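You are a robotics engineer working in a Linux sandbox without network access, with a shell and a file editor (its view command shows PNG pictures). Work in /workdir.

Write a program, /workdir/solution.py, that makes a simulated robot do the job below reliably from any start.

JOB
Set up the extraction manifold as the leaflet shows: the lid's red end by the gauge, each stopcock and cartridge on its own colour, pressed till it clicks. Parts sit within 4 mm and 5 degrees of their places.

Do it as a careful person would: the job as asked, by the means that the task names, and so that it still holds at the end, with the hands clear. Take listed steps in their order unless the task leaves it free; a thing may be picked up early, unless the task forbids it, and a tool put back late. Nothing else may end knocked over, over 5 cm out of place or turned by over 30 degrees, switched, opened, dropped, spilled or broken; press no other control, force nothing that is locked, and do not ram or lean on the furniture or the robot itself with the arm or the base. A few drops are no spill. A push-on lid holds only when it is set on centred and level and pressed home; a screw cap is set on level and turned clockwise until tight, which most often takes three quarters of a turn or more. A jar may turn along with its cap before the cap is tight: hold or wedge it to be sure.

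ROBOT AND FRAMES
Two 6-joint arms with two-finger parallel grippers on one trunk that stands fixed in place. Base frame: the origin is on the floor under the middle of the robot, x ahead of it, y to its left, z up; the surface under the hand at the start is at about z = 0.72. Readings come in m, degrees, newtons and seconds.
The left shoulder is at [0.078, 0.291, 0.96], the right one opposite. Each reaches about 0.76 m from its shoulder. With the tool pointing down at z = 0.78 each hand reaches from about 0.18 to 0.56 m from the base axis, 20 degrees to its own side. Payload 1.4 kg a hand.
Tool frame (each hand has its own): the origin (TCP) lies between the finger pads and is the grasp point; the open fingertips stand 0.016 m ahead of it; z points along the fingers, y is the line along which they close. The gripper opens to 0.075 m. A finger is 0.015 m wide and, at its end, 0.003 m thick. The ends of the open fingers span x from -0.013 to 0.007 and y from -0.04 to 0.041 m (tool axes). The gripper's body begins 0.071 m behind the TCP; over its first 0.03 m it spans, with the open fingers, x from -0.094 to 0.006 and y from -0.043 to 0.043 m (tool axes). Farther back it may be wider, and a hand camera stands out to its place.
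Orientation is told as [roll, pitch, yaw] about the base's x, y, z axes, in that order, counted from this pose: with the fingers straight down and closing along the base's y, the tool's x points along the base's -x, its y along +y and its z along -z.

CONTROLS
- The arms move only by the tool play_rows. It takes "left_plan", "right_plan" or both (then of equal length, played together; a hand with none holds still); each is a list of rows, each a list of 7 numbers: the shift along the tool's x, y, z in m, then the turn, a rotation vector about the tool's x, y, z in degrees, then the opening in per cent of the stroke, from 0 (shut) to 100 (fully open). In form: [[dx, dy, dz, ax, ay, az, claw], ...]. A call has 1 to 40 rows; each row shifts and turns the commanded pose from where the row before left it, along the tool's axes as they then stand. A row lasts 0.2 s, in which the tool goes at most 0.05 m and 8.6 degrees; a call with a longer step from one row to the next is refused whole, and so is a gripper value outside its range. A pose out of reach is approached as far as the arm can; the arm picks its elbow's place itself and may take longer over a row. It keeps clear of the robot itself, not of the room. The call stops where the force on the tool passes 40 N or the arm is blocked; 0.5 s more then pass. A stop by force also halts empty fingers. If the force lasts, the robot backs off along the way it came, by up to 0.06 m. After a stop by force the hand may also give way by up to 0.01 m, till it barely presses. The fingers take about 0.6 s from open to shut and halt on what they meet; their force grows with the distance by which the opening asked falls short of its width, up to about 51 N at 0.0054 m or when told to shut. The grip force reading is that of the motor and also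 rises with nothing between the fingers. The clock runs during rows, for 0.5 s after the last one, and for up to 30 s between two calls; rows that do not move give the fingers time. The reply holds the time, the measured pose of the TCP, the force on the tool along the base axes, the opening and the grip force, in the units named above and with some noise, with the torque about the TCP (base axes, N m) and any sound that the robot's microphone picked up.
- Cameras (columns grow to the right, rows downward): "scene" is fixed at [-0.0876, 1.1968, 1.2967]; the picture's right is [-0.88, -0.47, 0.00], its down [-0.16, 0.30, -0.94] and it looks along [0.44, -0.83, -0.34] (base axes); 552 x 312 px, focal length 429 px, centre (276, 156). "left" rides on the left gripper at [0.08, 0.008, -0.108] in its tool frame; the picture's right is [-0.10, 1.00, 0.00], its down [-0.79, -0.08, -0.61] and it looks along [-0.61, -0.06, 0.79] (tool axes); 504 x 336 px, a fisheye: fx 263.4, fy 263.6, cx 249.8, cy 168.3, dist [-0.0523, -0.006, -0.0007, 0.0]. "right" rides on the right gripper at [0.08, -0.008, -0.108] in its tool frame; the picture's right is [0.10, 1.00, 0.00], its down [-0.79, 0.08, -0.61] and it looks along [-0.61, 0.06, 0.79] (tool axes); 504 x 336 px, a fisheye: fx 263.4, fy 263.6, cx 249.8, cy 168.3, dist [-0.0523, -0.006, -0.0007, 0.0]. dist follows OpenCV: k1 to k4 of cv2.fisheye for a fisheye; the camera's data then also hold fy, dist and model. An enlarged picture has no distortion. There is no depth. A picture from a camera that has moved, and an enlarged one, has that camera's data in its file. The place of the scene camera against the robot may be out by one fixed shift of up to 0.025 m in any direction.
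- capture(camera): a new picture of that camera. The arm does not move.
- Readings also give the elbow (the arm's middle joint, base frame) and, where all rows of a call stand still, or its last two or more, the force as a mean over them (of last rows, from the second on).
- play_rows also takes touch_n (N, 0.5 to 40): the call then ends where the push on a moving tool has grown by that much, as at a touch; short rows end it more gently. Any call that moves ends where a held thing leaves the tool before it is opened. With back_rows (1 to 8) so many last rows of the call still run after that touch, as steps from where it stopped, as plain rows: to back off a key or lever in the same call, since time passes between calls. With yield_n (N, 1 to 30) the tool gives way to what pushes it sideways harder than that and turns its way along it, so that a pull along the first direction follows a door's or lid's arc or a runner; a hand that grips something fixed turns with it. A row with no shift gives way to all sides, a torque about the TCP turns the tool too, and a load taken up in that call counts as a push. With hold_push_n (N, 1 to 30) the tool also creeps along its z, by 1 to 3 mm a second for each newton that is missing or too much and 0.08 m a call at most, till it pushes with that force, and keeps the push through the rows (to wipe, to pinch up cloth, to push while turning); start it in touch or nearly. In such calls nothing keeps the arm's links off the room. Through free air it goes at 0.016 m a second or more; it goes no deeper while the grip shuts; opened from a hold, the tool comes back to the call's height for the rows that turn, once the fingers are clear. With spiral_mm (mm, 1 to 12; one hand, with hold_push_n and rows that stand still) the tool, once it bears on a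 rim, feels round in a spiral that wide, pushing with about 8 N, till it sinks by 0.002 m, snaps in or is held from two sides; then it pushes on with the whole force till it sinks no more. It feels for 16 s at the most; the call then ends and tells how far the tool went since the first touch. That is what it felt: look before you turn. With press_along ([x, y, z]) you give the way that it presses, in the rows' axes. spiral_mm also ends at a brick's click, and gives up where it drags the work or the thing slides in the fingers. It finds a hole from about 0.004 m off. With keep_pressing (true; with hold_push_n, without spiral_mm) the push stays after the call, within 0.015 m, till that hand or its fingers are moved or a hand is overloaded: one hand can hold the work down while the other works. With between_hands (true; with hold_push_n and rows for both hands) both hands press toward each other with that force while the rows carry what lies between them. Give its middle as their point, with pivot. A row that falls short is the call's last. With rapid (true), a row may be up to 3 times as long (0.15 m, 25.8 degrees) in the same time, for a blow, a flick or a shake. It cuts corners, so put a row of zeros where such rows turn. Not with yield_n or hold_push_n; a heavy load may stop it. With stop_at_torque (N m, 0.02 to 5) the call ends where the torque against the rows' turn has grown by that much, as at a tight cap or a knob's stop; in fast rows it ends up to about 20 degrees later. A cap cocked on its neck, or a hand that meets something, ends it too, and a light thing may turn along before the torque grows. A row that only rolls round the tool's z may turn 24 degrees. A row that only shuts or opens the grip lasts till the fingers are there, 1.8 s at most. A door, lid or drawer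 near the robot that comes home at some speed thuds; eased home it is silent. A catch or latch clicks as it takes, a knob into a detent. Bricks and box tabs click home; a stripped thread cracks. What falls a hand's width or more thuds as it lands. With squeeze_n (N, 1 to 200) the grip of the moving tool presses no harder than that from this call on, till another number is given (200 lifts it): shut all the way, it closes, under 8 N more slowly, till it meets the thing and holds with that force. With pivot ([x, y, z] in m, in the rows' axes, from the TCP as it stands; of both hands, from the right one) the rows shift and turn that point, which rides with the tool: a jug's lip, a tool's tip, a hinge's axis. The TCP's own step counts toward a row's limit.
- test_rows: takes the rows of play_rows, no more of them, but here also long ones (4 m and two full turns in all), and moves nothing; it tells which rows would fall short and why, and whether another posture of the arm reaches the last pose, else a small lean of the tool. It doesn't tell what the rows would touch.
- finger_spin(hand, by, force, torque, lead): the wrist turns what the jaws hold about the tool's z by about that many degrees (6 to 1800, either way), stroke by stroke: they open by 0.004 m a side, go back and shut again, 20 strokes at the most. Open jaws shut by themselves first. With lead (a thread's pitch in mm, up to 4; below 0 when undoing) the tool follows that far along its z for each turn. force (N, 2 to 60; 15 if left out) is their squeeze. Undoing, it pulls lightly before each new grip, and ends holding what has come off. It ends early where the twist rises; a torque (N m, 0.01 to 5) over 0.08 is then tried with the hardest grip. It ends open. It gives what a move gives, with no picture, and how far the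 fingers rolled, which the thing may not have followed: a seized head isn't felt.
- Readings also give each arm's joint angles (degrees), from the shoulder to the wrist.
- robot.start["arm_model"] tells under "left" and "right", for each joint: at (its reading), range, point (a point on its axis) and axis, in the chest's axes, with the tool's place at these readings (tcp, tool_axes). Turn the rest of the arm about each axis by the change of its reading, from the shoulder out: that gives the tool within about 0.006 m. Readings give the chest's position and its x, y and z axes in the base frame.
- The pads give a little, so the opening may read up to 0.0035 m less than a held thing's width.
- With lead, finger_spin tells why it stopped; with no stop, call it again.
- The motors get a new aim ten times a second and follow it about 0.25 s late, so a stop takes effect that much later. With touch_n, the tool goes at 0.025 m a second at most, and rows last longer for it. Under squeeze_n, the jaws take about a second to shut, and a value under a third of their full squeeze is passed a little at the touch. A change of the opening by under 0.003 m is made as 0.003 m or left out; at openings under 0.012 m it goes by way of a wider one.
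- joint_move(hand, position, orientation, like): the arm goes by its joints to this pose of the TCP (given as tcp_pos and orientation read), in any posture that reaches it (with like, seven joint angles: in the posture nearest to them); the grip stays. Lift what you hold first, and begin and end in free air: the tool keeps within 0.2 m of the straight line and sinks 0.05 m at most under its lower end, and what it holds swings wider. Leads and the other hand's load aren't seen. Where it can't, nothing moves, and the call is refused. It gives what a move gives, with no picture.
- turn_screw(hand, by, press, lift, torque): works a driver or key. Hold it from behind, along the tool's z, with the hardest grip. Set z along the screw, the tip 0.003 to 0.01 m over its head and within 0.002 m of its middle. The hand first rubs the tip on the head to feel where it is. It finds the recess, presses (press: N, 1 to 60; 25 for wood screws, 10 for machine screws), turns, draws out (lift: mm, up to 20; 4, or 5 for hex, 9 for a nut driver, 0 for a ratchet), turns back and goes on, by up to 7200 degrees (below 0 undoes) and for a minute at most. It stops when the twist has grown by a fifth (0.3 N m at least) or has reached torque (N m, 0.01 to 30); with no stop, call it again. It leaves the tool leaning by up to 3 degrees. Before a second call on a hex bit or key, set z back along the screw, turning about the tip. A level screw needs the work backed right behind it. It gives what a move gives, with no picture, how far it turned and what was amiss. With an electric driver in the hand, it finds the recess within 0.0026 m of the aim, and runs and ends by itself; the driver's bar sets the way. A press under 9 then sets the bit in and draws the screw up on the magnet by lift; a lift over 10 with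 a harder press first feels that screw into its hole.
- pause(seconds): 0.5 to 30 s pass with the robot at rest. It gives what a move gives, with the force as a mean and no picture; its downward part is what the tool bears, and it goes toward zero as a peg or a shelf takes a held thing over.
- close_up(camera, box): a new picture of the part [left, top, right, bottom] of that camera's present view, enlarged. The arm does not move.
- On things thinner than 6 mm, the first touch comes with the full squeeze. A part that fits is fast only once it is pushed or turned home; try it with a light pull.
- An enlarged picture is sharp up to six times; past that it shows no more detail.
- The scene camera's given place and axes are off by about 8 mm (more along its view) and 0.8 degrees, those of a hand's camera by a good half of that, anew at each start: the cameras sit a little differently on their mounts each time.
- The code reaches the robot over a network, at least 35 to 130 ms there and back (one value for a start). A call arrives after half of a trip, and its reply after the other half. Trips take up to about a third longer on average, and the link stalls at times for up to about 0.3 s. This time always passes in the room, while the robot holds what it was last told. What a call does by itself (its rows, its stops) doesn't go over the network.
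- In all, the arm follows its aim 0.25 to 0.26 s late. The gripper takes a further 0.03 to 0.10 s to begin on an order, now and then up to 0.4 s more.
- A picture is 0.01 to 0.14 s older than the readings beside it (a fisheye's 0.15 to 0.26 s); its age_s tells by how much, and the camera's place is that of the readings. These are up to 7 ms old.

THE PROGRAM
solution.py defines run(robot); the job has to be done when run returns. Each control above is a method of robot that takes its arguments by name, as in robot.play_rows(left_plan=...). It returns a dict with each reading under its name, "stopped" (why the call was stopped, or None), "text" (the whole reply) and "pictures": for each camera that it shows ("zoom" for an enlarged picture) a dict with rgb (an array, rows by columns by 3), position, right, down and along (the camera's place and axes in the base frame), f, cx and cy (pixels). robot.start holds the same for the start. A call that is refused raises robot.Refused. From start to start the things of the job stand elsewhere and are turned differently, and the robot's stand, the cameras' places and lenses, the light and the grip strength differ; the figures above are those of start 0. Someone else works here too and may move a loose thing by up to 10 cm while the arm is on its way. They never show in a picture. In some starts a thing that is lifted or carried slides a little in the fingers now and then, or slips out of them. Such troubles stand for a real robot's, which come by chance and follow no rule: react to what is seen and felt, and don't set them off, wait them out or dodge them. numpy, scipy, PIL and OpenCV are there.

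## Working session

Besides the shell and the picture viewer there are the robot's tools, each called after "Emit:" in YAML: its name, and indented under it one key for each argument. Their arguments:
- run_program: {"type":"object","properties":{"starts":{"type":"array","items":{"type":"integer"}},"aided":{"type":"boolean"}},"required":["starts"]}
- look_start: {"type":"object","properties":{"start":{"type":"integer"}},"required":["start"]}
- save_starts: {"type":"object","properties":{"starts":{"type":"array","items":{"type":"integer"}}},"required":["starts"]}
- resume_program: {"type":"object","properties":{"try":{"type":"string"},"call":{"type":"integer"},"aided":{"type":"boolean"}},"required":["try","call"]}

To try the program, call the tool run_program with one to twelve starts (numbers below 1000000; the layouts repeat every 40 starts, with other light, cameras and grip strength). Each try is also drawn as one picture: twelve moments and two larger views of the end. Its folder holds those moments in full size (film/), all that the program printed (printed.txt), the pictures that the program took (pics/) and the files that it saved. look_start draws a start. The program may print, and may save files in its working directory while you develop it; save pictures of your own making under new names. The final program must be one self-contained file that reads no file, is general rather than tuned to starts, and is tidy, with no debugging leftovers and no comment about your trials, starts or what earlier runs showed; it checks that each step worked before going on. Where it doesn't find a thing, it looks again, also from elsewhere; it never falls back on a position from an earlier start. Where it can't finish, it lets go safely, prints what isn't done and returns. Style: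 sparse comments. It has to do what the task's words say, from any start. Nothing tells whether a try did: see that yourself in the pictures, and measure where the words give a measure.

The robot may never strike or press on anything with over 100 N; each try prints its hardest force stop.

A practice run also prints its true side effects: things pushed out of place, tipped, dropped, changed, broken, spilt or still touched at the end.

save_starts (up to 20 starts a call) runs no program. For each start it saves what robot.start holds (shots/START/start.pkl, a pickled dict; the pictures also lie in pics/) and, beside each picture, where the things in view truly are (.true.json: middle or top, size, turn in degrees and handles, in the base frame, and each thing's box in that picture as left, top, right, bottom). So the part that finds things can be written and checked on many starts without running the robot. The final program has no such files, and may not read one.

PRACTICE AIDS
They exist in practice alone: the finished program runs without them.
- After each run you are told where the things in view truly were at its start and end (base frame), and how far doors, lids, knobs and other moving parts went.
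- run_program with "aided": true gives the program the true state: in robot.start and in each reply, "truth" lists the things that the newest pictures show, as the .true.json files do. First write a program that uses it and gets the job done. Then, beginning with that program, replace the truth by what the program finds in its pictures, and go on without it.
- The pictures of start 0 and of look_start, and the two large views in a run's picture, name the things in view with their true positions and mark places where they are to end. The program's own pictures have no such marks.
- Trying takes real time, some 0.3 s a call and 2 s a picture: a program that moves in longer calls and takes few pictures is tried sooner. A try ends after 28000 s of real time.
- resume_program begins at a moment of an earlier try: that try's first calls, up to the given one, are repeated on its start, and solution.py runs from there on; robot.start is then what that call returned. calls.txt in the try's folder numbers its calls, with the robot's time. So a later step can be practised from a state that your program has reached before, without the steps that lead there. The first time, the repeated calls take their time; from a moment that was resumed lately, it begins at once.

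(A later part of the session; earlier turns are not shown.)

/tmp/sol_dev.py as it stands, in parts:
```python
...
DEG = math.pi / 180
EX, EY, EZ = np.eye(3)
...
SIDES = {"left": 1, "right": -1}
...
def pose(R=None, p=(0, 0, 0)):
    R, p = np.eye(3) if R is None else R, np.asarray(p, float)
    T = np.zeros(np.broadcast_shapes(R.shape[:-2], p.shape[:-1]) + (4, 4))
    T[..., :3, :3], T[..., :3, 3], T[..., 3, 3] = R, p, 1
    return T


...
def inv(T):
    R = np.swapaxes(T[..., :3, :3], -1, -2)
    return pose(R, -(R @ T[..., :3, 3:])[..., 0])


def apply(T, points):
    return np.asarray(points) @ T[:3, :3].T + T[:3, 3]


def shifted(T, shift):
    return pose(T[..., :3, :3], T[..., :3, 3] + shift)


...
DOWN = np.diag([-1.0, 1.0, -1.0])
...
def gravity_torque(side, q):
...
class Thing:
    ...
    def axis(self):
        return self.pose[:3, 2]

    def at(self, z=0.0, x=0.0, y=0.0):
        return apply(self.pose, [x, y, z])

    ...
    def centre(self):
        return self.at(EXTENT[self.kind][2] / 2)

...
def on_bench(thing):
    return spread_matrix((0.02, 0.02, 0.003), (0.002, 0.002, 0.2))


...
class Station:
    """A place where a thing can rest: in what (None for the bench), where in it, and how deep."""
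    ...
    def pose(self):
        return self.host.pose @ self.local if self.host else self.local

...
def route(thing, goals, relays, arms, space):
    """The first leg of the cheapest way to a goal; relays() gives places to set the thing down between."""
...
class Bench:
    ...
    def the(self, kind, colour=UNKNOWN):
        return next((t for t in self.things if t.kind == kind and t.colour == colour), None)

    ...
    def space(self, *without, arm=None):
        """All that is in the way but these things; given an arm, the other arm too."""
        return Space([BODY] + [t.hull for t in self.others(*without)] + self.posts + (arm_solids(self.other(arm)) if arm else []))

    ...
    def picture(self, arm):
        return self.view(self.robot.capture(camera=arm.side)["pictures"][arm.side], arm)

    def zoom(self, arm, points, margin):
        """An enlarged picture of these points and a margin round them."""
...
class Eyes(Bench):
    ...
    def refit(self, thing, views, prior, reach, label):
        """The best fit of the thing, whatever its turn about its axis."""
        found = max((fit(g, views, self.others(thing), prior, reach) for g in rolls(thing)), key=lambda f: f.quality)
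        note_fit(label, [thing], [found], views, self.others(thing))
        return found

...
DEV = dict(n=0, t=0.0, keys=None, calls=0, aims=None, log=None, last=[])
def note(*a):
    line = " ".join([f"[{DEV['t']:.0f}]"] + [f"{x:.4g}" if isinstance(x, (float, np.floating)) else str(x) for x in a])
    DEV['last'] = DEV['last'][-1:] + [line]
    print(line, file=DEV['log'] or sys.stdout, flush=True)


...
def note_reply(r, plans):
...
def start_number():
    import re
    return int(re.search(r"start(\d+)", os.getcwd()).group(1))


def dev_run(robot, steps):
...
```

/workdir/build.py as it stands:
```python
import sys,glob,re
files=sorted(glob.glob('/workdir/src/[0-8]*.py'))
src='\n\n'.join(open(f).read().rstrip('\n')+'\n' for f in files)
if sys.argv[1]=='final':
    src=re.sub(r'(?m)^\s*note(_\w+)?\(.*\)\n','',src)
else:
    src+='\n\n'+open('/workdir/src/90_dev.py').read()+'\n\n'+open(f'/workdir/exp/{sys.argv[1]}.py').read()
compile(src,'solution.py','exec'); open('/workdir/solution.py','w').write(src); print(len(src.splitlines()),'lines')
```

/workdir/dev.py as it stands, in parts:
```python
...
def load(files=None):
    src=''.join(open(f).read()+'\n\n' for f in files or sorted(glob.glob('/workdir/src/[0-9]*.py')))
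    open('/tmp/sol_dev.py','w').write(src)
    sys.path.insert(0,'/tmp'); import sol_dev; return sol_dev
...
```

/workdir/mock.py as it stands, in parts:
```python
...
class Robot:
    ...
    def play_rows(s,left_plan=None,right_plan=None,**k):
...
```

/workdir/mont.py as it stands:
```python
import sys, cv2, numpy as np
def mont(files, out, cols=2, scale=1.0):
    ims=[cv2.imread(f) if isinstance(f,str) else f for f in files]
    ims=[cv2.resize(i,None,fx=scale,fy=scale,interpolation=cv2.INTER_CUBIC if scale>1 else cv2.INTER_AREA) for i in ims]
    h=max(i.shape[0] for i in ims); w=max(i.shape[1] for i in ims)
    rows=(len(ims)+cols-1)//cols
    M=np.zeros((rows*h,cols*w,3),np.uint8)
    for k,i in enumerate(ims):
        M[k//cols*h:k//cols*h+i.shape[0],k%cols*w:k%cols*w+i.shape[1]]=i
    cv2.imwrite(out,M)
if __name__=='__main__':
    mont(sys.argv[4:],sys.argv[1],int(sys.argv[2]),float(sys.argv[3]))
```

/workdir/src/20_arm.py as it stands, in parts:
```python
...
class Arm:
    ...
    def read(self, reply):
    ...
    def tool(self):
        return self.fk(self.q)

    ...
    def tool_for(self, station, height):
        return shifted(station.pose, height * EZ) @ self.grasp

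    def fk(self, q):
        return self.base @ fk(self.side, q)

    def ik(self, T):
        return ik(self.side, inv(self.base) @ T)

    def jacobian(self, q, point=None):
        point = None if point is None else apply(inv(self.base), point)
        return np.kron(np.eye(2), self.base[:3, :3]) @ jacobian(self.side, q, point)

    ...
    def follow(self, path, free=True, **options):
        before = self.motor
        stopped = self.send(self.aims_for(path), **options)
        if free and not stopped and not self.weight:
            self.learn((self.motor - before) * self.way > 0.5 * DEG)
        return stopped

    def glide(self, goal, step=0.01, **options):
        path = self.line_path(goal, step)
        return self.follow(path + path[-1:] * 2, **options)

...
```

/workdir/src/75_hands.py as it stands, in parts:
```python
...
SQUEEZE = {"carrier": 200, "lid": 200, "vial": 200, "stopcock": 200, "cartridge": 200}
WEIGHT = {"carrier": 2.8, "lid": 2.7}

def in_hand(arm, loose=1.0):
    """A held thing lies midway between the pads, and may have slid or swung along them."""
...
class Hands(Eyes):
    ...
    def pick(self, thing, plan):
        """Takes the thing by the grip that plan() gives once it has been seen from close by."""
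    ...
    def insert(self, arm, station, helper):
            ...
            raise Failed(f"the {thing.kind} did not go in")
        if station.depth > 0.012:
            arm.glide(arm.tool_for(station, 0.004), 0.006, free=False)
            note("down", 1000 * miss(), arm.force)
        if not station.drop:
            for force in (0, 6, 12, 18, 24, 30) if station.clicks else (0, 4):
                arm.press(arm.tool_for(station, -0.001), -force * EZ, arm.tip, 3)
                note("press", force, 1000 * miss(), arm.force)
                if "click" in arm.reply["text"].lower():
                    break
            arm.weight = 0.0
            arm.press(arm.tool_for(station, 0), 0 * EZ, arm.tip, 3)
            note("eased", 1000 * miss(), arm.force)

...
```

```bash
cd /workdir; cut -c1-190 runs/011_start2/log.txt | head -70
```

```text
[39] things 24
[39] CHECKPOINT survey call 33
[39] leg left 0.8873 10 [-3.63  0.   71.71] 0 0.032 [0.42 0.14 0.73]
[39] travel left 15 [-16.72  64.08  33.38  79.86  99.58  70.35]
[56] arrived [ 0.2   0.63 -1.45  0.91 -0.01 -0.18]
[56] fit1 spot carrier q0.81 n268 [0.13 1.46 2.68] [ 0.03 -0.03  0.36] sd [0.12 0.43 0.58]
[56] leg left 0.7046 10 [-3.63  0.   71.71] 0 0.032 [0.42 0.14 0.73]
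[58] settle 0 [-0.26 -0.4  -1.21] [ 0.08  0.27 -0.25  0.22  0.13  0.22]
[62] settle 1 [4.34 1.64 8.2 ] [ 0.02 -0.59 -0.72  0.18  0.15  0.12]
[64] shut 0.0311 56.1 [-3.54 -2.98 -8.2 ]
[66] SAYS stopped in row 4 (left hand): the held thing left the tool; the commanded pose is now the measured one
[66] TROUBLE the carrier left the fingers [0.55 0.44 0.78]
[68] watch left -0.7336
[68] travel left 37 [  -9.86   56.97   50.03   64.22   99.5  -109.29]
[76] arrived [-0.32  0.32  0.04 -0.16 -0.08  0.08]
[76] watch left -0.3954
[76] travel left 17 [-22.76  46.89  48.5   83.17  87.   -47.31]
[80] arrived [-0.08  0.54 -0.6   0.43 -0.23  0.07]
[80] watch left -0.4732
[80] travel left 25 [-10.17  61.67  37.85  80.2   93.78  85.21]
[86] arrived [-0.25 -0.33  0.18 -0.59 -0.02 -0.33]
[86] fit2 search carrier q0.82 n1015 [  2.63  -3.69 -22.57] [-0.18  2.05 -1.91] sd [0.1  0.19 0.36]
[86] leg left 0.7841 -0 [-1.75  1.15 70.91] -0.1045 0.032 [0.42 0.14 0.73]
[86] travel left 6 [-20.05  65.08  32.69  77.47  87.78  65.73]
[89] arrived [-0.35 -0.06  0.35 -0.5   0.25  0.05]
[89] fit3 spot carrier q0.82 n298 [ 0.76 -1.62 -0.21] [ 0.01 -0.   -0.37] sd [0.12 0.37 0.61]
[89] leg left 0.78 -0 [-1.75  1.15 70.91] -0.1045 0.032 [0.42 0.14 0.73]
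[95] settle 2 [-1.94 -0.03  0.39] [ 0.01  0.14 -0.42  0.8   0.25  0.02]
[99] settle 1 [-0.26  0.08  1.14] [-0.03  0.21 -0.68  0.69 -0.03  0.02]
[101] shut 0.0322 56 [-0.18  0.28 -1.21]
[102] weight 2.028 [-0.02 -0.09  0.5  -0.14  0.45 -0.03] [ 0.51 -0.38 -4.68]
[102] fit4 hold carrier q0.70 n228 [-2.36  3.2  -0.44] [0.82 4.86 0.65] sd [0.15 0.42 0.41]
[102] seat 1.097 180 0.01
[102] travel right 30 [-50. -22. 112.  75.  90.   0.]
[110] arrived [-0.07  1.12 -0.13 -0.35 -0.7  -0.55]
[110] travel left 26 [19.62 36.78 68.43 74.67 84.85 14.08]
[116] arrived [ 0.28 -0.46  0.66  0.16 -0.11 -0.1 ]
[116] watch right -0.001665
[116] travel right 22 [ 13.37  28.4  104.4   26.67  24.44  68.51]
[121] arrived [ 0.06  0.09 -0.15 -0.07 -0.6  -0.01]
[121] fit5 sight carrier q0.27 n1090 [-0.21  0.04 -1.25] [ 0.82 -1.27 -0.7 ] sd [0.24 0.21 0.41] shift [ 0.57 -0.32]
[121] fit5 sight tank q0.52 n126 [ 1.14  0.35 -0.34] [-0.14 -0.08  0.24] sd [0.44 0.27 0.58]
[126] settle 2 [ 0.58 -0.58  0.58] [-0.   -0.06 -0.06 -0.06 -0.12 -0.2 ]
[126] fit6 sight carrier q0.27 n1077 [-1.    0.65  0.62] [ 1.64 -1.27 -0.45] sd [0.27 0.21 0.41] shift [-1.82  2.37]
[126] fit6 sight tank q0.46 n166 [-1.28 -0.37  0.97] [-0.14 -0.09 -0.  ] sd [0.43 0.26 0.45]
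[126] miss [  1.79  -0.11 103.61] [-0.03 -0.04 -0.2 ]
[130] settle 2 [-0.61  0.5   1.35] [-0.07 -0.32  0.21  0.04 -0.11 -0.34]
[132] entered 0 [1.5  0.33 2.6 ] [ 2.78 -0.33  5.54]
[132] fit7 sight carrier q0.26 n1078 [-0.8   0.4   1.38] [ 1.29 -1.67 -0.37] sd [0.27 0.21 0.41] shift [-5.58 -0.8 ]
[132] fit7 sight tank q0.53 n168 [ 0.91 -1.15  0.86] [-0.09  0.06  0.07] sd [0.42 0.23 0.36]
[132] blocked [0.63 1.55 1.74]
[137] settle 2 [-1.04  0.9  -1.32] [-0.02  0.16  0.09  0.09  0.08  0.03]
[137] fit8 sight carrier q0.26 n1079 [-0.63  0.45  1.47] [ 1.46 -2.01 -0.51] sd [0.27 0.21 0.41] shift [-5.13  1.1 ]
[137] fit8 sight tank q0.46 n167 [-0.92  0.45 -0.58] [-0.1   0.   -0.07] sd [0.43 0.26 0.45]
[137] miss [ -0.12   0.52 103.25] [0.29 0.28 0.13]
[141] settle 2 [-0.77 -1.28  1.82] [ 0.08 -0.18 -0.1   0.23 -0.2   0.17]
[143] entered 1 [-0.48 -0.55  1.96] [ 6.61 -1.31  7.8 ]
[143] fit9 sight carrier q0.25 n1034 [-1.7  -1.07  2.59] [-2.07 -0.42  0.04] sd [0.27 0.19 0.39] shift [-3.43  1.72]
[143] fit9 sight tank q0.53 n140 [-0.77 -0.05 -0.67] [-0.06  0.06 -0.15] sd [0.43 0.24 0.49]
[143] blocked [ 0.34 -0.45  2.63]
[148] settle 2 [1.4  0.1  0.91] [-0.02 -0.16 -0.   -0.18  0.08 -0.2 ]
[148] fit10 sight carrier q0.23 n1088 [-1.35  0.56  1.43] [ 1.17 -1.04 -0.17] sd [0.28 0.21 0.42] shift [-3.73  1.85]
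[148] fit10 sight tank q0.45 n167 [-0.42 -0.34 -0.27] [-0.08  0.04  0.08] sd [0.44 0.26 0.46]
[148] miss [  1.84   0.49 105.19] [ 0.03 -0.4  -0.26]
[152] settle 2 [-0.45 -0.7  -0.39] [ 0.08 -0.4   0.71 -0.57 -0.04  0.19]
[154] entered 2 [ 0.6  -0.85  3.01] [ 5.02 -0.81  6.99]
[154] fit11 sight carrier q0.26 n1040 [-1.76 -1.27  2.06] [-2.31 -0.36 -0.04] sd [0.28 0.19 0.39] shift [-3.46  2.08]
[154] fit11 sight tank q0.54 n141 [-0.21  0.09 -0.22] [-0.07  0.07 -0.03] sd [0.42 0.24 0.49]
[154] blocked [ 0.86 -0.89  3.23]
[158] settle 2 [ 0.69 -1.92 -0.69] [-0.   -0.08  0.3  -0.52 -0.43 -0.23]
```

```bash
cd /workdir; python3 mont.py v/a.png 3 1.0 runs/011_start0/f016_sight0.jpg runs/011_start0/f016_sight1.jpg runs/011_start0/f017_sight0.jpg runs/011_start0/f017_sight1.jpg runs/011_start2/f004_hold0.jpg runs/011_start2/f005_sight0.jpg runs/011_start2/f005_sight1.jpg runs/011_start2/f009_sight0.jpg runs/011_start2/f009_sight1.jpg; python3 -c "
import cv2;print(cv2.imread('/workdir/v/a.png').shape)"
```

```text
(1512, 1512, 3)
```

View /workdir/v/a.png

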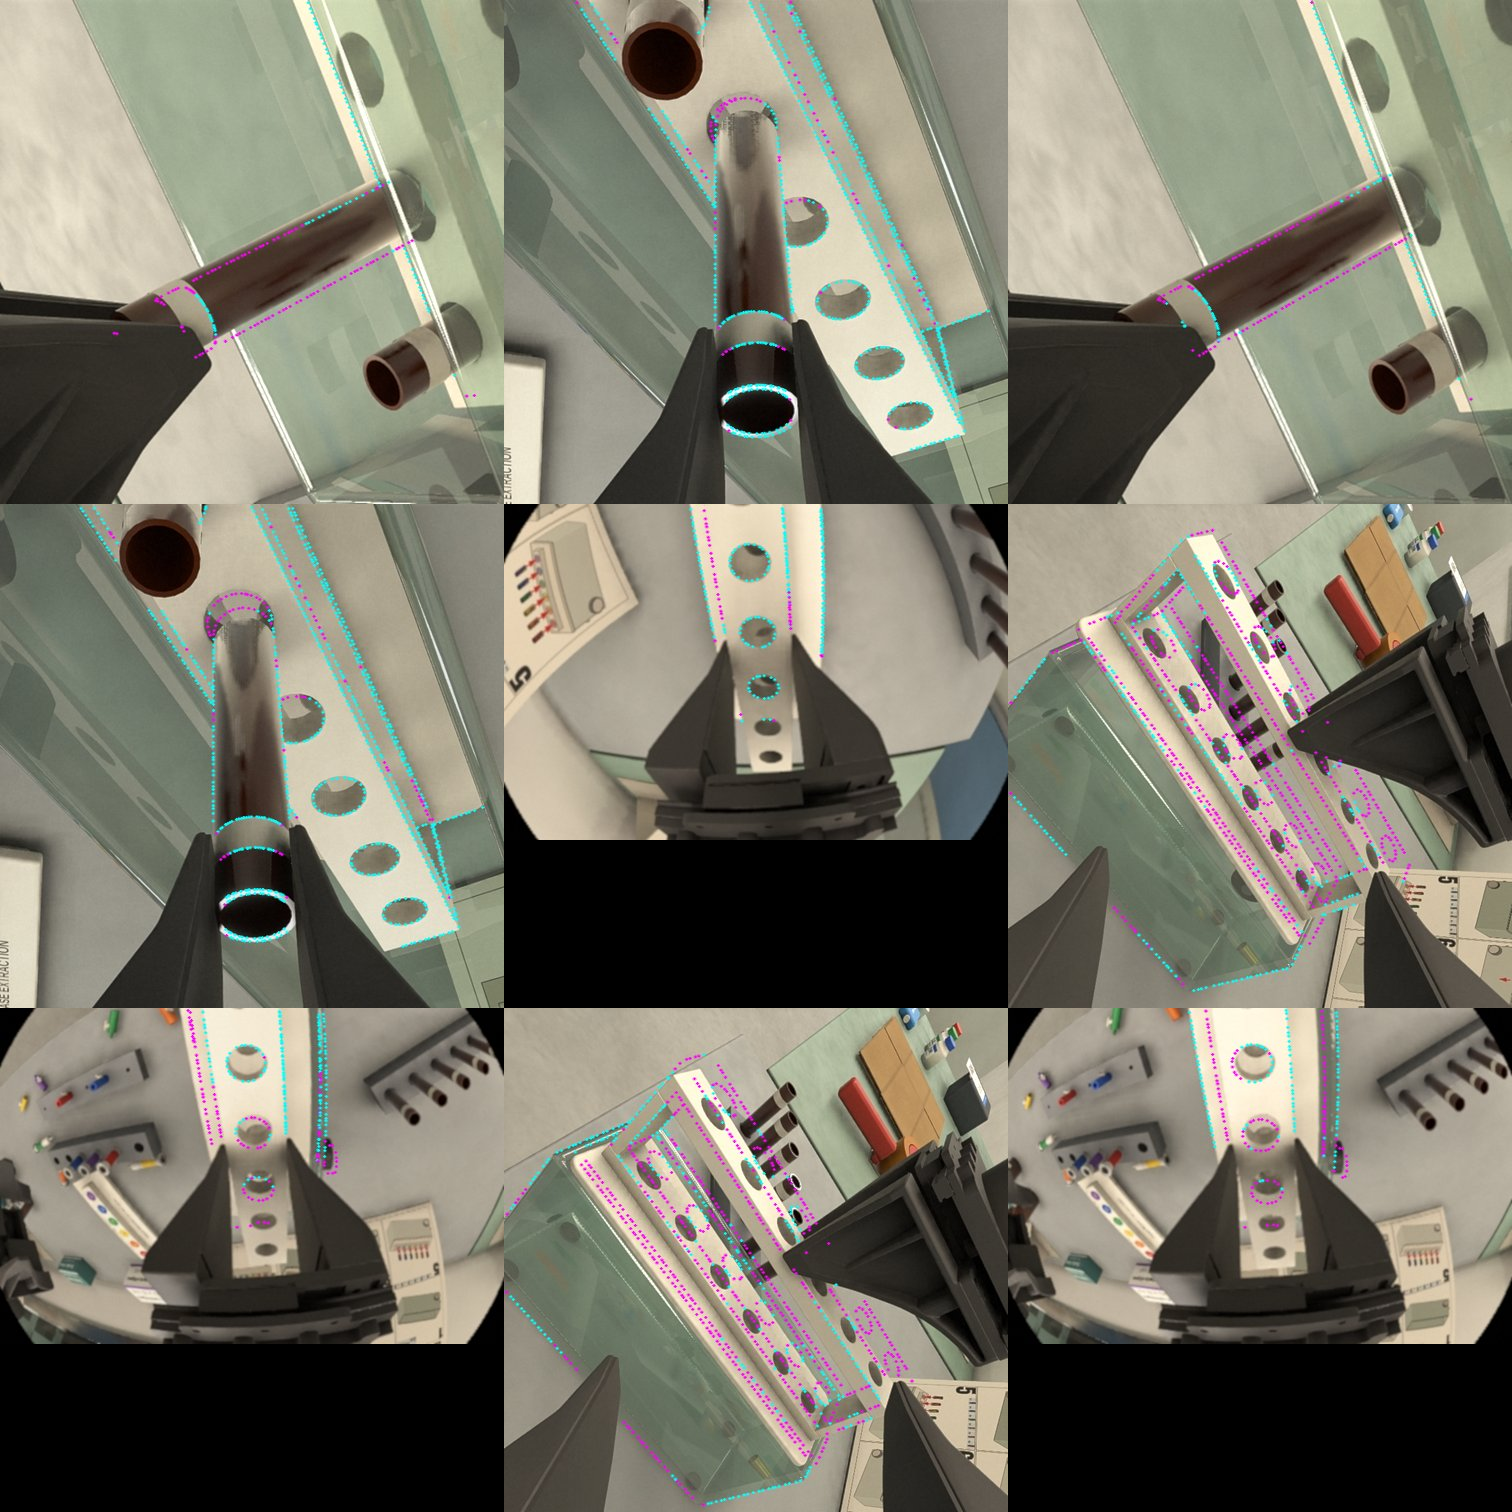

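```bash
cd /workdir; cat > t50.py <<'E'
from dev import *
def moves(run):
    out=[]
    with open(f'runs/{run}/moves.pkl','rb') as f:
        while True:
            try: out.append(pickle.load(f))
            except EOFError: return out
for run in ('011_start0','011_start2','011_start7','011_start10'):
    M=moves(run)
    for side in SIDES:
        m=[x for x in M if x['side']==side and 'aim0' in x and not x['stopped'] and x['who'] in('follow','settle') and not x['weight']]
        if len(m)<15: continue
        print(run,side,len(m))
        mv=np.array([x['motor']-x['motor0'] for x in m])/DEG; lag=np.array([x['aim']-x['motor'] for x in m])/DEG
        tq=np.array([gravity_torque(side,x['motor']) for x in m]); F=np.array([x['force'] for x in m])
        for j in range(6):
            s=''
            for sg in (1,-1):
                for lo,hi in((.03,.25),(.25,.8),(.8,99)):
                    k=(mv[:,j]*sg>lo)&(mv[:,j]*sg<=hi)&(lag[:,j]*sg>-.1)
                    s+=f' | {np.median(lag[k,j]):5.2f}±{lag[k,j].std():.2f}({k.sum():2d})' if k.any() else ' |     -        '
            k=abs(mv[:,j])<.03
            print(' J',j+1,f'tq {np.median(tq[:,j]):5.1f}',s,'stuck',np.percentile(lag[k,j],[0,10,90,100]).round(2) if k.any() else '')
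E
python3 t50.py
```

```text
011_start0 left 51
 J 1 tq   0.0  |  0.25±0.10( 6) |  0.22±0.05( 4) |     -         | -0.23±0.04( 6) | -0.31±0.06( 7) |     -         stuck [-0.33 -0.24  0.35  0.36]
 J 2 tq  10.2  |  1.46±0.25( 8) |  1.19±0.17( 7) |  1.07±0.20( 8) | -1.65±0.18( 8) | -1.52±0.18(10) | -1.21±0.33( 4) stuck [-1.68 -1.59  0.17  1.19]
 J 3 tq   5.4  |  1.01±0.14( 5) |  1.01±0.80(10) |  0.67±0.29(15) | -1.37±0.13( 2) | -1.20±0.18( 8) | -0.85±0.31( 8) stuck [1.03 1.04 1.08 1.08]
 J 4 tq   0.4  |  0.79±0.14( 4) |  0.61±0.10( 8) |  0.50±0.31( 7) | -0.76±0.15( 6) | -0.69±1.07(10) | -0.70±0.21(13) stuck [-1.   -1.   -0.55 -0.44]
 J 5 tq  -0.0  |  0.73±0.10( 9) |  0.77±0.11(13) |  0.75±0.00( 1) | -0.58±0.17( 8) | -0.63±0.12(10) |     -         stuck [-0.69 -0.63  0.77  0.78]
 J 6 tq   0.0  |  0.42±0.04( 3) |  0.47±0.07( 7) |  0.44±0.12( 5) | -0.42±0.20( 7) | -0.51±0.11(16) |     -         stuck [-0.57 -0.57  0.55  0.59]
011_start7 left 59
 J 1 tq   0.0  |  0.33±0.17(16) |  0.27±0.09( 5) |     -         | -0.09±0.22( 4) | -0.21±0.12( 4) |     -         stuck [-0.26 -0.24  0.45  0.53]
 J 2 tq   7.4  |  0.78±0.26(10) |  1.19±0.20( 5) |  0.99±0.33(12) | -1.48±0.31(11) | -1.42±0.20( 6) | -1.28±0.34( 6) stuck [-1.75 -1.18  0.68  0.77]
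 J 3 tq   5.3  |  0.71±0.34( 4) |  0.67±0.48( 7) |  0.83±0.30(12) | -1.11±0.13(12) | -1.15±0.33( 5) | -1.07±0.26( 7) stuck [-1.49 -1.24 -0.36  0.72]
 J 4 tq   0.5  |  0.73±0.31( 4) |  0.67±0.38( 9) |  0.68±0.26(11) | -0.51±0.32( 6) | -0.52±0.27( 7) | -0.50±0.32(18) stuck [-0.5  -0.13  1.12  1.26]
 J 5 tq   0.0  |  0.68±0.10(12) |  0.84±0.14(10) |  0.66±0.06( 3) | -0.84±0.20( 7) | -0.66±0.18(15) |     -         stuck [-0.82  0.72  0.96  0.98]
 J 6 tq   0.0  |  0.50±0.11(15) |  0.64±0.13(12) |  0.42±0.11( 5) | -0.41±0.06( 4) | -0.44±0.13(13) | -0.39±0.09( 7) stuck [0.5  0.5  0.56 0.57]
011_start7 right 19
 J 1 tq   0.0  |  0.34±0.12( 5) |  0.62±0.00( 1) |  0.39±0.00( 1) | -0.16±0.02( 2) | -0.13±0.05( 3) |     -         stuck [-0.15 -0.14 -0.11 -0.11]
 J 2 tq   8.5  |  1.13±0.17( 3) |  1.36±0.46( 3) |  0.94±0.25( 5) | -1.21±0.02( 2) | -1.54±0.00( 1) | -1.28±0.11( 2) stuck [0.92 0.95 1.23 1.26]
 J 3 tq   3.3  |  0.74±0.03( 2) |  0.55±0.16( 3) |  0.63±0.21( 2) | -0.90±0.13( 3) | -0.72±0.00( 1) | -1.50±0.17( 3) stuck [-1.62 -1.13  0.88  0.88]
 J 4 tq   0.9  |  1.62±0.00( 1) |     -         |  1.15±0.30( 5) | -0.94±0.00( 1) | -0.55±0.00( 1) | -0.95±0.16( 7) stuck [-1.07 -0.65  1.44  1.54]
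 J 5 tq   0.2  |  0.58±0.17( 3) |  0.48±0.17( 5) |  0.52±0.08( 2) | -0.82±0.15( 3) | -0.55±0.11( 4) |     -         stuck [-0.91 -0.75  0.51  0.67]
 J 6 tq   0.0  |  0.49±0.19( 4) |  0.54±0.09( 2) |  0.55±0.00( 1) | -0.29±0.13( 5) | -0.38±0.12( 3) |     -         stuck [-0.38 -0.38  0.33  0.63]
011_start10 left 56
 J 1 tq   0.0  |  0.18±0.07( 2) |  0.05±0.05( 5) |     -         | -0.39±0.23(13) | -0.59±0.11( 5) | -0.36±0.01( 2) stuck [-0.64 -0.6   0.11  0.12]
 J 2 tq   7.6  |  0.88±0.27(14) |  1.02±0.26( 5) |  1.25±0.28(10) | -1.29±0.22( 7) | -1.39±0.38( 4) | -1.23±0.40( 8) stuck [-1.42 -1.14  0.96  1.07]
 J 3 tq   5.3  |  0.63±0.06( 2) |  0.41±0.25( 5) |  0.48±0.38(15) | -1.31±0.26(10) | -0.88±0.43( 7) | -1.15±0.47( 9) stuck [-1.45 -1.41 -1.08 -1.04]
 J 4 tq   0.4  |  0.86±0.12( 5) |  0.66±0.20( 3) |  0.63±0.23( 8) | -0.60±0.08( 4) | -0.50±0.18( 9) | -0.73±0.50(17) stuck [-0.67 -0.65  0.87  0.87]
 J 5 tq   0.0  |  0.62±0.12( 7) |  0.64±0.09( 6) |     -         | -0.73±0.16(12) | -0.78±0.13(12) | -1.00±0.00( 1) stuck [-0.8  -0.77  0.69  0.7 ]
 J 6 tq  -0.0  |  0.49±0.23( 9) |  0.45±0.13(11) |  0.54±0.09( 3) | -0.75±0.20( 8) | -0.67±0.14(13) | -0.85±0.00( 1) stuck [-0.73 -0.73 -0.66  0.46]
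```

```bash
cd /workdir; sed -i 's/"lid": 2.7}/"lid": 4.2}/; s/if "click" in arm.reply\["text"\].lower():/if "snap" in arm.reply["text"]:/' src/75_hands.py
cat > exp/b.py <<'E'
def anchor(arm):
    T = fk(arm.side, arm.motor)
    R = T[:3, :3] @ DOWN.T
    rpy = np.array([math.atan2(R[2, 1], R[2, 2]), -math.asin(R[2, 0]), math.atan2(R[1, 0], R[0, 0])]) / DEG
    arm.read(arm.robot.joint_move(hand=arm.side, position=T[:3, 3].tolist(), orientation=rpy.tolist()))
    arm.aim_pose = T
    arm.aim = ik(arm.side, T)[0]


def run(robot):
    s = start_number()
    def steps(job):
        if s in (0, 2, 4):
            thing = [t for t in job.things if t.kind == "vial"][2]
        else:
            thing = min((t for t in job.things if t.kind == "stopcock" and t.axis[2] > .7), key=lambda t: t.centre[0])
        rack = job.the(thing.kind + " rack")
        home = Station(None, thing.pose.copy(), thing.depth)
        Hands.check_hold = lambda self, arm: None
        leg = job.pick(thing, lambda: route(thing, [home], lambda: [], job.arms, job.space(thing)))
        arm = leg.arm
        base = thing.pose.copy(); base[:3, 3] = home.pose[:3, 3]
        home = Station(None, base, home.depth)
        mouth = home.pose[:3, 3] + home.depth * EZ
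        miss = lambda: 1000 * (thing.at() - mouth)
        for off, method in product([(3, 0), (0, 3), (-2, -2), (-4, 2)], "ABC"):
            off = np.r_[off, 0] / 1000
            arm.glide(arm.tool_for(home, home.depth + 0.016), 0.006)
            ready = shifted(arm.tool_for(home, home.depth + 0.004), off)
            arm.glide(ready, 0.004)
            t0 = DEV['t']
            note("TRIAL", method, off * 1000, "ready", miss())
            if method == "A":
                arm.glide(shifted(ready, -0.004 * EZ), 0.004, free=False)
                note(" touch", miss(), arm.force)
                r = job.robot.play_rows(**{arm.side + "_plan": [[0] * 6 + [0]] * 3}, hold_push_n=5, spiral_mm=6, press_along=(-arm.tool[2, :3]).tolist())
                arm.read(r); note_reply(r, [arm])
                note(" end", miss(), arm.force, DEV['t'] - t0)
                anchor(arm)
                note(" anchored", miss())
            else:
                goal = shifted(ready, -0.008 * EZ)
                arm.glide(goal, 0.004, free=False)
                note(" touch", miss(), arm.force)
                q = arm.ik(goal)[0]
                J = arm.jacobian(q, apply(goal, arm.tip))
                if method == "B":
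                    M = np.linalg.inv(J)[:, :2]
                else:
                    W = np.array([1, .15, .15, 1, 1, 1]) ** 2
                    M = (W[:, None] * J[:3].T @ np.linalg.inv(J[:3] * W @ J[:3].T + np.diag([0, 0, .02])))[:, :2]
                r = 0.0055 * np.sqrt(np.arange(1, 73) / 72)
                a = 2 * math.pi * r / 0.0013
                path = q + (r * [np.cos(a), np.sin(a)]).T @ M.T
                for k in range(0, 72, 9):
                    if miss()[2] < -2.2:
                        break
                    arm.follow(list(path[k:k + 9]), free=False)
                    note("  ", k, miss(), "want", 1000 * (off[:2] + r[k + 8] * np.array([np.cos(a[k + 8]), np.sin(a[k + 8])])), arm.force)
                note(" end", miss(), arm.force, DEV['t'] - t0)
        arm.glide(arm.tool_for(home, home.depth + 0.016), 0.006)
        found = job.refit(rack, [job.picture(arm)], on_bench(rack), 0.004, "rack")
        found = job.refit(thing, [job.zoom(arm, thing.corners, 0.008)], in_hand(arm), 0.004, "hold")
    dev_run(robot, steps)
E
python3 build.py b
```

```text
2184 lines
```

Emit:
run_program:
  starts: [0,4,7,10,3]

```text
start 0: the program ran to its end; ended at 247 s after 104 calls; force stops 0; side effects: spe vial3 is still touched; picture: runs/012_start0/film.png
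truly, at the start (base frame, m): vacuum tank middle [0.518, 0.132, 0.779], turned 0.0 degrees; vial carrier middle [0.533, 0.354, 0.753], turned -98.0 degrees; collection vial middle [0.32, 0.447, 0.773], turned -79.0 degrees; collection vial middle [0.328, 0.408, 0.773], turned -79.0 degrees; collection vial middle [0.335, 0.369, 0.773], turned -79.0 degrees; collection vial middle [0.343, 0.329, 0.773], turned -79.0 degrees; collection vial middle [0.351, 0.29, 0.773], turned -79.0 degrees; collection vial middle [0.358, 0.251, 0.773], turned -79.0 degrees; manifold lid middle [0.638, -0.128, 0.736], turned 140.0 degrees; red stopcock middle [0.407, -0.112, 0.728], turned -39.0 degrees; orange stopcock middle [0.329, 0.094, 0.728], turned -88.0 degrees; yellow stopcock middle [0.386, -0.321, 0.728], turned 159.0 degrees; green stopcock middle [0.365, -0.105, 0.749], turned -90.0 degrees; blue stopcock middle [0.302, -0.007, 0.728], turned 24.0 degrees; purple stopcock middle [0.413, -0.228, 0.728], turned -49.0 degrees; red cartridge middle [0.468, -0.028, 0.763], turned -89.0 degrees
truly, at the end (base frame, m): vacuum tank middle [0.518, 0.132, 0.779], turned 0.0 degrees; vial carrier middle [0.533, 0.354, 0.753], turned -98.0 degrees; collection vial middle [0.32, 0.447, 0.773], turned -79.0 degrees; collection vial middle [0.328, 0.408, 0.773], turned -79.0 degrees; collection vial middle [0.336, 0.368, 0.773], turned -79.0 degrees; collection vial middle [0.345, 0.33, 0.814], turned -77.0 degrees; collection vial middle [0.351, 0.29, 0.773], turned -79.0 degrees; collection vial middle [0.359, 0.251, 0.773], turned -79.0 degrees; manifold lid middle [0.638, -0.128, 0.736], turned 140.0 degrees; red stopcock middle [0.407, -0.112, 0.728], turned -39.0 degrees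; orange stopcock middle [0.329, 0.094, 0.728], turned -88.0 degrees; yellow stopcock middle [0.386, -0.321, 0.728], turned 159.0 degrees; green stopcock middle [0.365, -0.105, 0.749], turned -90.0 degrees; blue stopcock middle [0.302, -0.007, 0.728], turned 24.0 degrees; purple stopcock middle [0.413, -0.228, 0.728], turned -49.0 degrees; red cartridge middle [0.468, -0.028, 0.763], turned -89.0 degrees

start 4: the program ran to its end; ended at 281 s after 120 calls; force stops 0; side effects: spe vial3 is still touched; picture: runs/012_start4/film.png
truly, at the start (base frame, m): vacuum tank middle [0.474, 0.153, 0.779], turned 177.0 degrees; vial carrier middle [0.554, 0.471, 0.753], turned -104.0 degrees; collection vial middle [0.417, 0.496, 0.773], turned -107.0 degrees; collection vial middle [0.405, 0.458, 0.773], turned -107.0 degrees; collection vial middle [0.393, 0.42, 0.773], turned -107.0 degrees; collection vial middle [0.381, 0.382, 0.773], turned -107.0 degrees; collection vial middle [0.369, 0.343, 0.773], turned -107.0 degrees; collection vial middle [0.358, 0.305, 0.773], turned -107.0 degrees; manifold lid middle [0.659, -0.153, 0.736], turned 4.0 degrees; red stopcock middle [0.329, -0.2, 0.726], turned -44.0 degrees; orange stopcock middle [0.401, -0.059, 0.726], turned -169.0 degrees; yellow stopcock middle [0.357, -0.303, 0.728], turned -83.0 degrees; green stopcock middle [0.384, 0.022, 0.728], turned -18.0 degrees; blue stopcock middle [0.303, 0.025, 0.726], turned 128.0 degrees; purple stopcock middle [0.365, -0.185, 0.749], turned -90.0 degrees; red cartridge middle [0.463, -0.085, 0.763], turned -90.0 degrees
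truly, at the end (base frame, m): vacuum tank middle [0.474, 0.153, 0.779], turned 177.0 degrees; vial carrier middle [0.554, 0.471, 0.753], turned -104.0 degrees; collection vial middle [0.418, 0.496, 0.773], turned -107.0 degrees; collection vial middle [0.406, 0.458, 0.773], turned -107.0 degrees; collection vial middle [0.394, 0.42, 0.773], turned -107.0 degrees; collection vial middle [0.383, 0.383, 0.814], turned -105.0 degrees; collection vial middle [0.371, 0.344, 0.773], turned -107.0 degrees; collection vial middle [0.359, 0.305, 0.773], turned -107.0 degrees; manifold lid middle [0.659, -0.153, 0.736], turned 4.0 degrees; red stopcock middle [0.329, -0.2, 0.726], turned -44.0 degrees; orange stopcock middle [0.401, -0.059, 0.726], turned -169.0 degrees; yellow stopcock middle [0.357, -0.303, 0.728], turned -83.0 degrees; green stopcock middle [0.384, 0.022, 0.728], turned -18.0 degrees; blue stopcock middle [0.303, 0.025, 0.726], turned 128.0 degrees; purple stopcock middle [0.365, -0.185, 0.749], turned -90.0 degrees; red cartridge middle [0.463, -0.085, 0.763], turned -90.0 degrees

start 7: the program ran to its end; ended at 352 s after 154 calls; force stops 0; side effects: spe tap green is still touched; picture: runs/012_start7/film.png
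truly, at the start (base frame, m): vacuum tank middle [0.448, 0.201, 0.779], turned 1.0 degrees; vial carrier middle [0.564, 0.427, 0.753], turned -96.0 degrees; collection vial middle [0.426, 0.541, 0.773], turned -92.0 degrees; collection vial middle [0.424, 0.501, 0.773], turned -92.0 degrees; collection vial middle [0.423, 0.462, 0.773], turned -92.0 degrees; collection vial middle [0.421, 0.422, 0.773], turned -92.0 degrees; collection vial middle [0.419, 0.382, 0.773], turned -92.0 degrees; collection vial middle [0.417, 0.342, 0.773], turned -92.0 degrees; manifold lid middle [0.652, -0.129, 0.736], turned -155.0 degrees; red stopcock middle [0.294, -0.15, 0.728], turned -27.0 degrees; orange stopcock middle [0.403, 0.041, 0.726], turned -46.0 degrees; yellow stopcock middle [0.336, -0.248, 0.726], turned -126.0 degrees; green stopcock middle [0.365, -0.105, 0.749], turned -90.0 degrees; blue stopcock middle [0.505, 0.046, 0.728], turned 44.0 degrees; purple stopcock middle [0.365, -0.185, 0.749], turned -90.0 degrees; red cartridge middle [0.48, -0.052, 0.763], turned -90.0 degrees
truly, at the end (base frame, m): vacuum tank middle [0.448, 0.201, 0.779], turned 1.0 degrees; vial carrier middle [0.564, 0.427, 0.753], turned -96.0 degrees; collection vial middle [0.426, 0.541, 0.773], turned -92.0 degrees; collection vial middle [0.424, 0.501, 0.773], turned -92.0 degrees; collection vial middle [0.423, 0.462, 0.773], turned -92.0 degrees; collection vial middle [0.421, 0.422, 0.773], turned -92.0 degrees; collection vial middle [0.419, 0.382, 0.773], turned -92.0 degrees; collection vial middle [0.417, 0.342, 0.773], turned -92.0 degrees; manifold lid middle [0.652, -0.129, 0.736], turned -155.0 degrees; red stopcock middle [0.294, -0.15, 0.728], turned -27.0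 degrees; orange stopcock middle [0.403, 0.041, 0.726], turned -46.0 degrees; yellow stopcock middle [0.336, -0.248, 0.726], turned -126.0 degrees; green stopcock middle [0.363, -0.105, 0.774], turned -90.0 degrees; blue stopcock middle [0.505, 0.046, 0.728], turned 44.0 degrees; purple stopcock middle [0.367, -0.186, 0.749], turned -91.0 degrees; red cartridge middle [0.48, -0.052, 0.763], turned -90.0 degrees

start 10: the program ran to its end; ended at 341 s after 151 calls; force stops 0; side effects: spe tap blue is still touched; picture: runs/012_start10/film.png
truly, at the start (base frame, m): vacuum tank middle [0.452, 0.254, 0.779], turned -173.0 degrees; vial carrier middle [0.536, 0.53, 0.753], turned -89.0 degrees; collection vial middle [0.419, 0.634, 0.773], turned -99.0 degrees; collection vial middle [0.413, 0.594, 0.773], turned -99.0 degrees; collection vial middle [0.406, 0.555, 0.773], turned -99.0 degrees; collection vial middle [0.4, 0.515, 0.773], turned -99.0 degrees; collection vial middle [0.394, 0.476, 0.773], turned -99.0 degrees; collection vial middle [0.387, 0.437, 0.773], turned -99.0 degrees; manifold lid middle [0.623, -0.095, 0.736], turned -53.0 degrees; red stopcock middle [0.305, -0.075, 0.728], turned 143.0 degrees; orange stopcock middle [0.301, 0.115, 0.728], turned 28.0 degrees; yellow stopcock middle [0.311, -0.152, 0.728], turned -149.0 degrees; green stopcock middle [0.311, -0.005, 0.728], turned 26.0 degrees; blue stopcock middle [0.365, 0.035, 0.749], turned -90.0 degrees; purple stopcock middle [0.328, -0.077, 0.728], turned 153.0 degrees; red cartridge middle [0.463, 0.015, 0.763], turned -90.0 degrees
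truly, at the end (base frame, m): vacuum tank middle [0.452, 0.254, 0.779], turned -173.0 degrees; vial carrier middle [0.536, 0.53, 0.753], turned -89.0 degrees; collection vial middle [0.419, 0.634, 0.773], turned -99.0 degrees; collection vial middle [0.413, 0.594, 0.773], turned -99.0 degrees; collection vial middle [0.406, 0.555, 0.773], turned -99.0 degrees; collection vial middle [0.4, 0.515, 0.773], turned -99.0 degrees; collection vial middle [0.394, 0.476, 0.773], turned -99.0 degrees; collection vial middle [0.387, 0.437, 0.773], turned -99.0 degrees; manifold lid middle [0.623, -0.095, 0.736], turned -53.0 degrees; red stopcock middle [0.305, -0.075, 0.728], turned 143.0 degrees; orange stopcock middle [0.301, 0.115, 0.728], turned 28.0 degrees; yellow stopcock middle [0.311, -0.152, 0.728], turned -149.0 degrees; green stopcock middle [0.311, -0.005, 0.728], turned 26.0 degrees; blue stopcock middle [0.362, 0.037, 0.772], turned -88.0 degrees; purple stopcock middle [0.328, -0.077, 0.728], turned 153.0 degrees; red cartridge middle [0.463, 0.015, 0.763], turned -90.0 degrees

start 3: the program ran to its end; ended at 53 s after 33 calls; force stops 0; side effects: none; picture: runs/012_start3/film.png
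truly, at the start (base frame, m): vacuum tank middle [0.44, 0.241, 0.779], turned 162.0 degrees; vial carrier middle [0.544, 0.522, 0.753], turned -90.0 degrees; collection vial middle [0.421, 0.654, 0.773], turned -94.0 degrees; collection vial middle [0.418, 0.614, 0.773], turned -94.0 degrees; collection vial middle [0.415, 0.574, 0.773], turned -94.0 degrees; collection vial middle [0.412, 0.534, 0.773], turned -94.0 degrees; collection vial middle [0.41, 0.494, 0.773], turned -94.0 degrees; collection vial middle [0.407, 0.454, 0.773], turned -94.0 degrees; manifold lid middle [0.647, -0.073, 0.736], turned -8.0 degrees; red stopcock middle [0.32, -0.039, 0.728], turned 124.0 degrees; orange stopcock middle [0.327, 0.106, 0.728], turned -20.0 degrees; yellow stopcock middle [0.364, -0.187, 0.728], turned 87.0 degrees; green stopcock middle [0.403, -0.012, 0.728], turned -169.0 degrees; blue stopcock middle [0.308, 0.027, 0.726], turned -52.0 degrees; purple stopcock middle [0.307, -0.137, 0.726], turned 49.0 degrees; red cartridge middle [0.428, 0.037, 0.729], turned -83.0 degrees
truly, at the end (base frame, m): vacuum tank middle [0.44, 0.241, 0.779], turned 162.0 degrees; vial carrier middle [0.544, 0.522, 0.753], turned -90.0 degrees; collection vial middle [0.421, 0.654, 0.773], turned -94.0 degrees; collection vial middle [0.418, 0.614, 0.773], turned -94.0 degrees; collection vial middle [0.415, 0.574, 0.773], turned -94.0 degrees; collection vial middle [0.412, 0.534, 0.773], turned -94.0 degrees; collection vial middle [0.41, 0.494, 0.773], turned -94.0 degrees; collection vial middle [0.407, 0.454, 0.773], turned -94.0 degrees; manifold lid middle [0.647, -0.073, 0.736], turned -8.0 degrees; red stopcock middle [0.32, -0.039, 0.728], turned 124.0 degrees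; orange stopcock middle [0.327, 0.106, 0.728], turned -20.0 degrees; yellow stopcock middle [0.364, -0.187, 0.728], turned 87.0 degrees; green stopcock middle [0.403, -0.012, 0.728], turned -169.0 degrees; blue stopcock middle [0.308, 0.027, 0.726], turned -52.0 degrees; purple stopcock middle [0.307, -0.137, 0.726], turned 49.0 degrees; red cartridge middle [0.428, 0.037, 0.729], turned -83.0 degrees
EXC ValueError('min() iterable argument is empty') after [41] CHECKPOINT survey call 33
```

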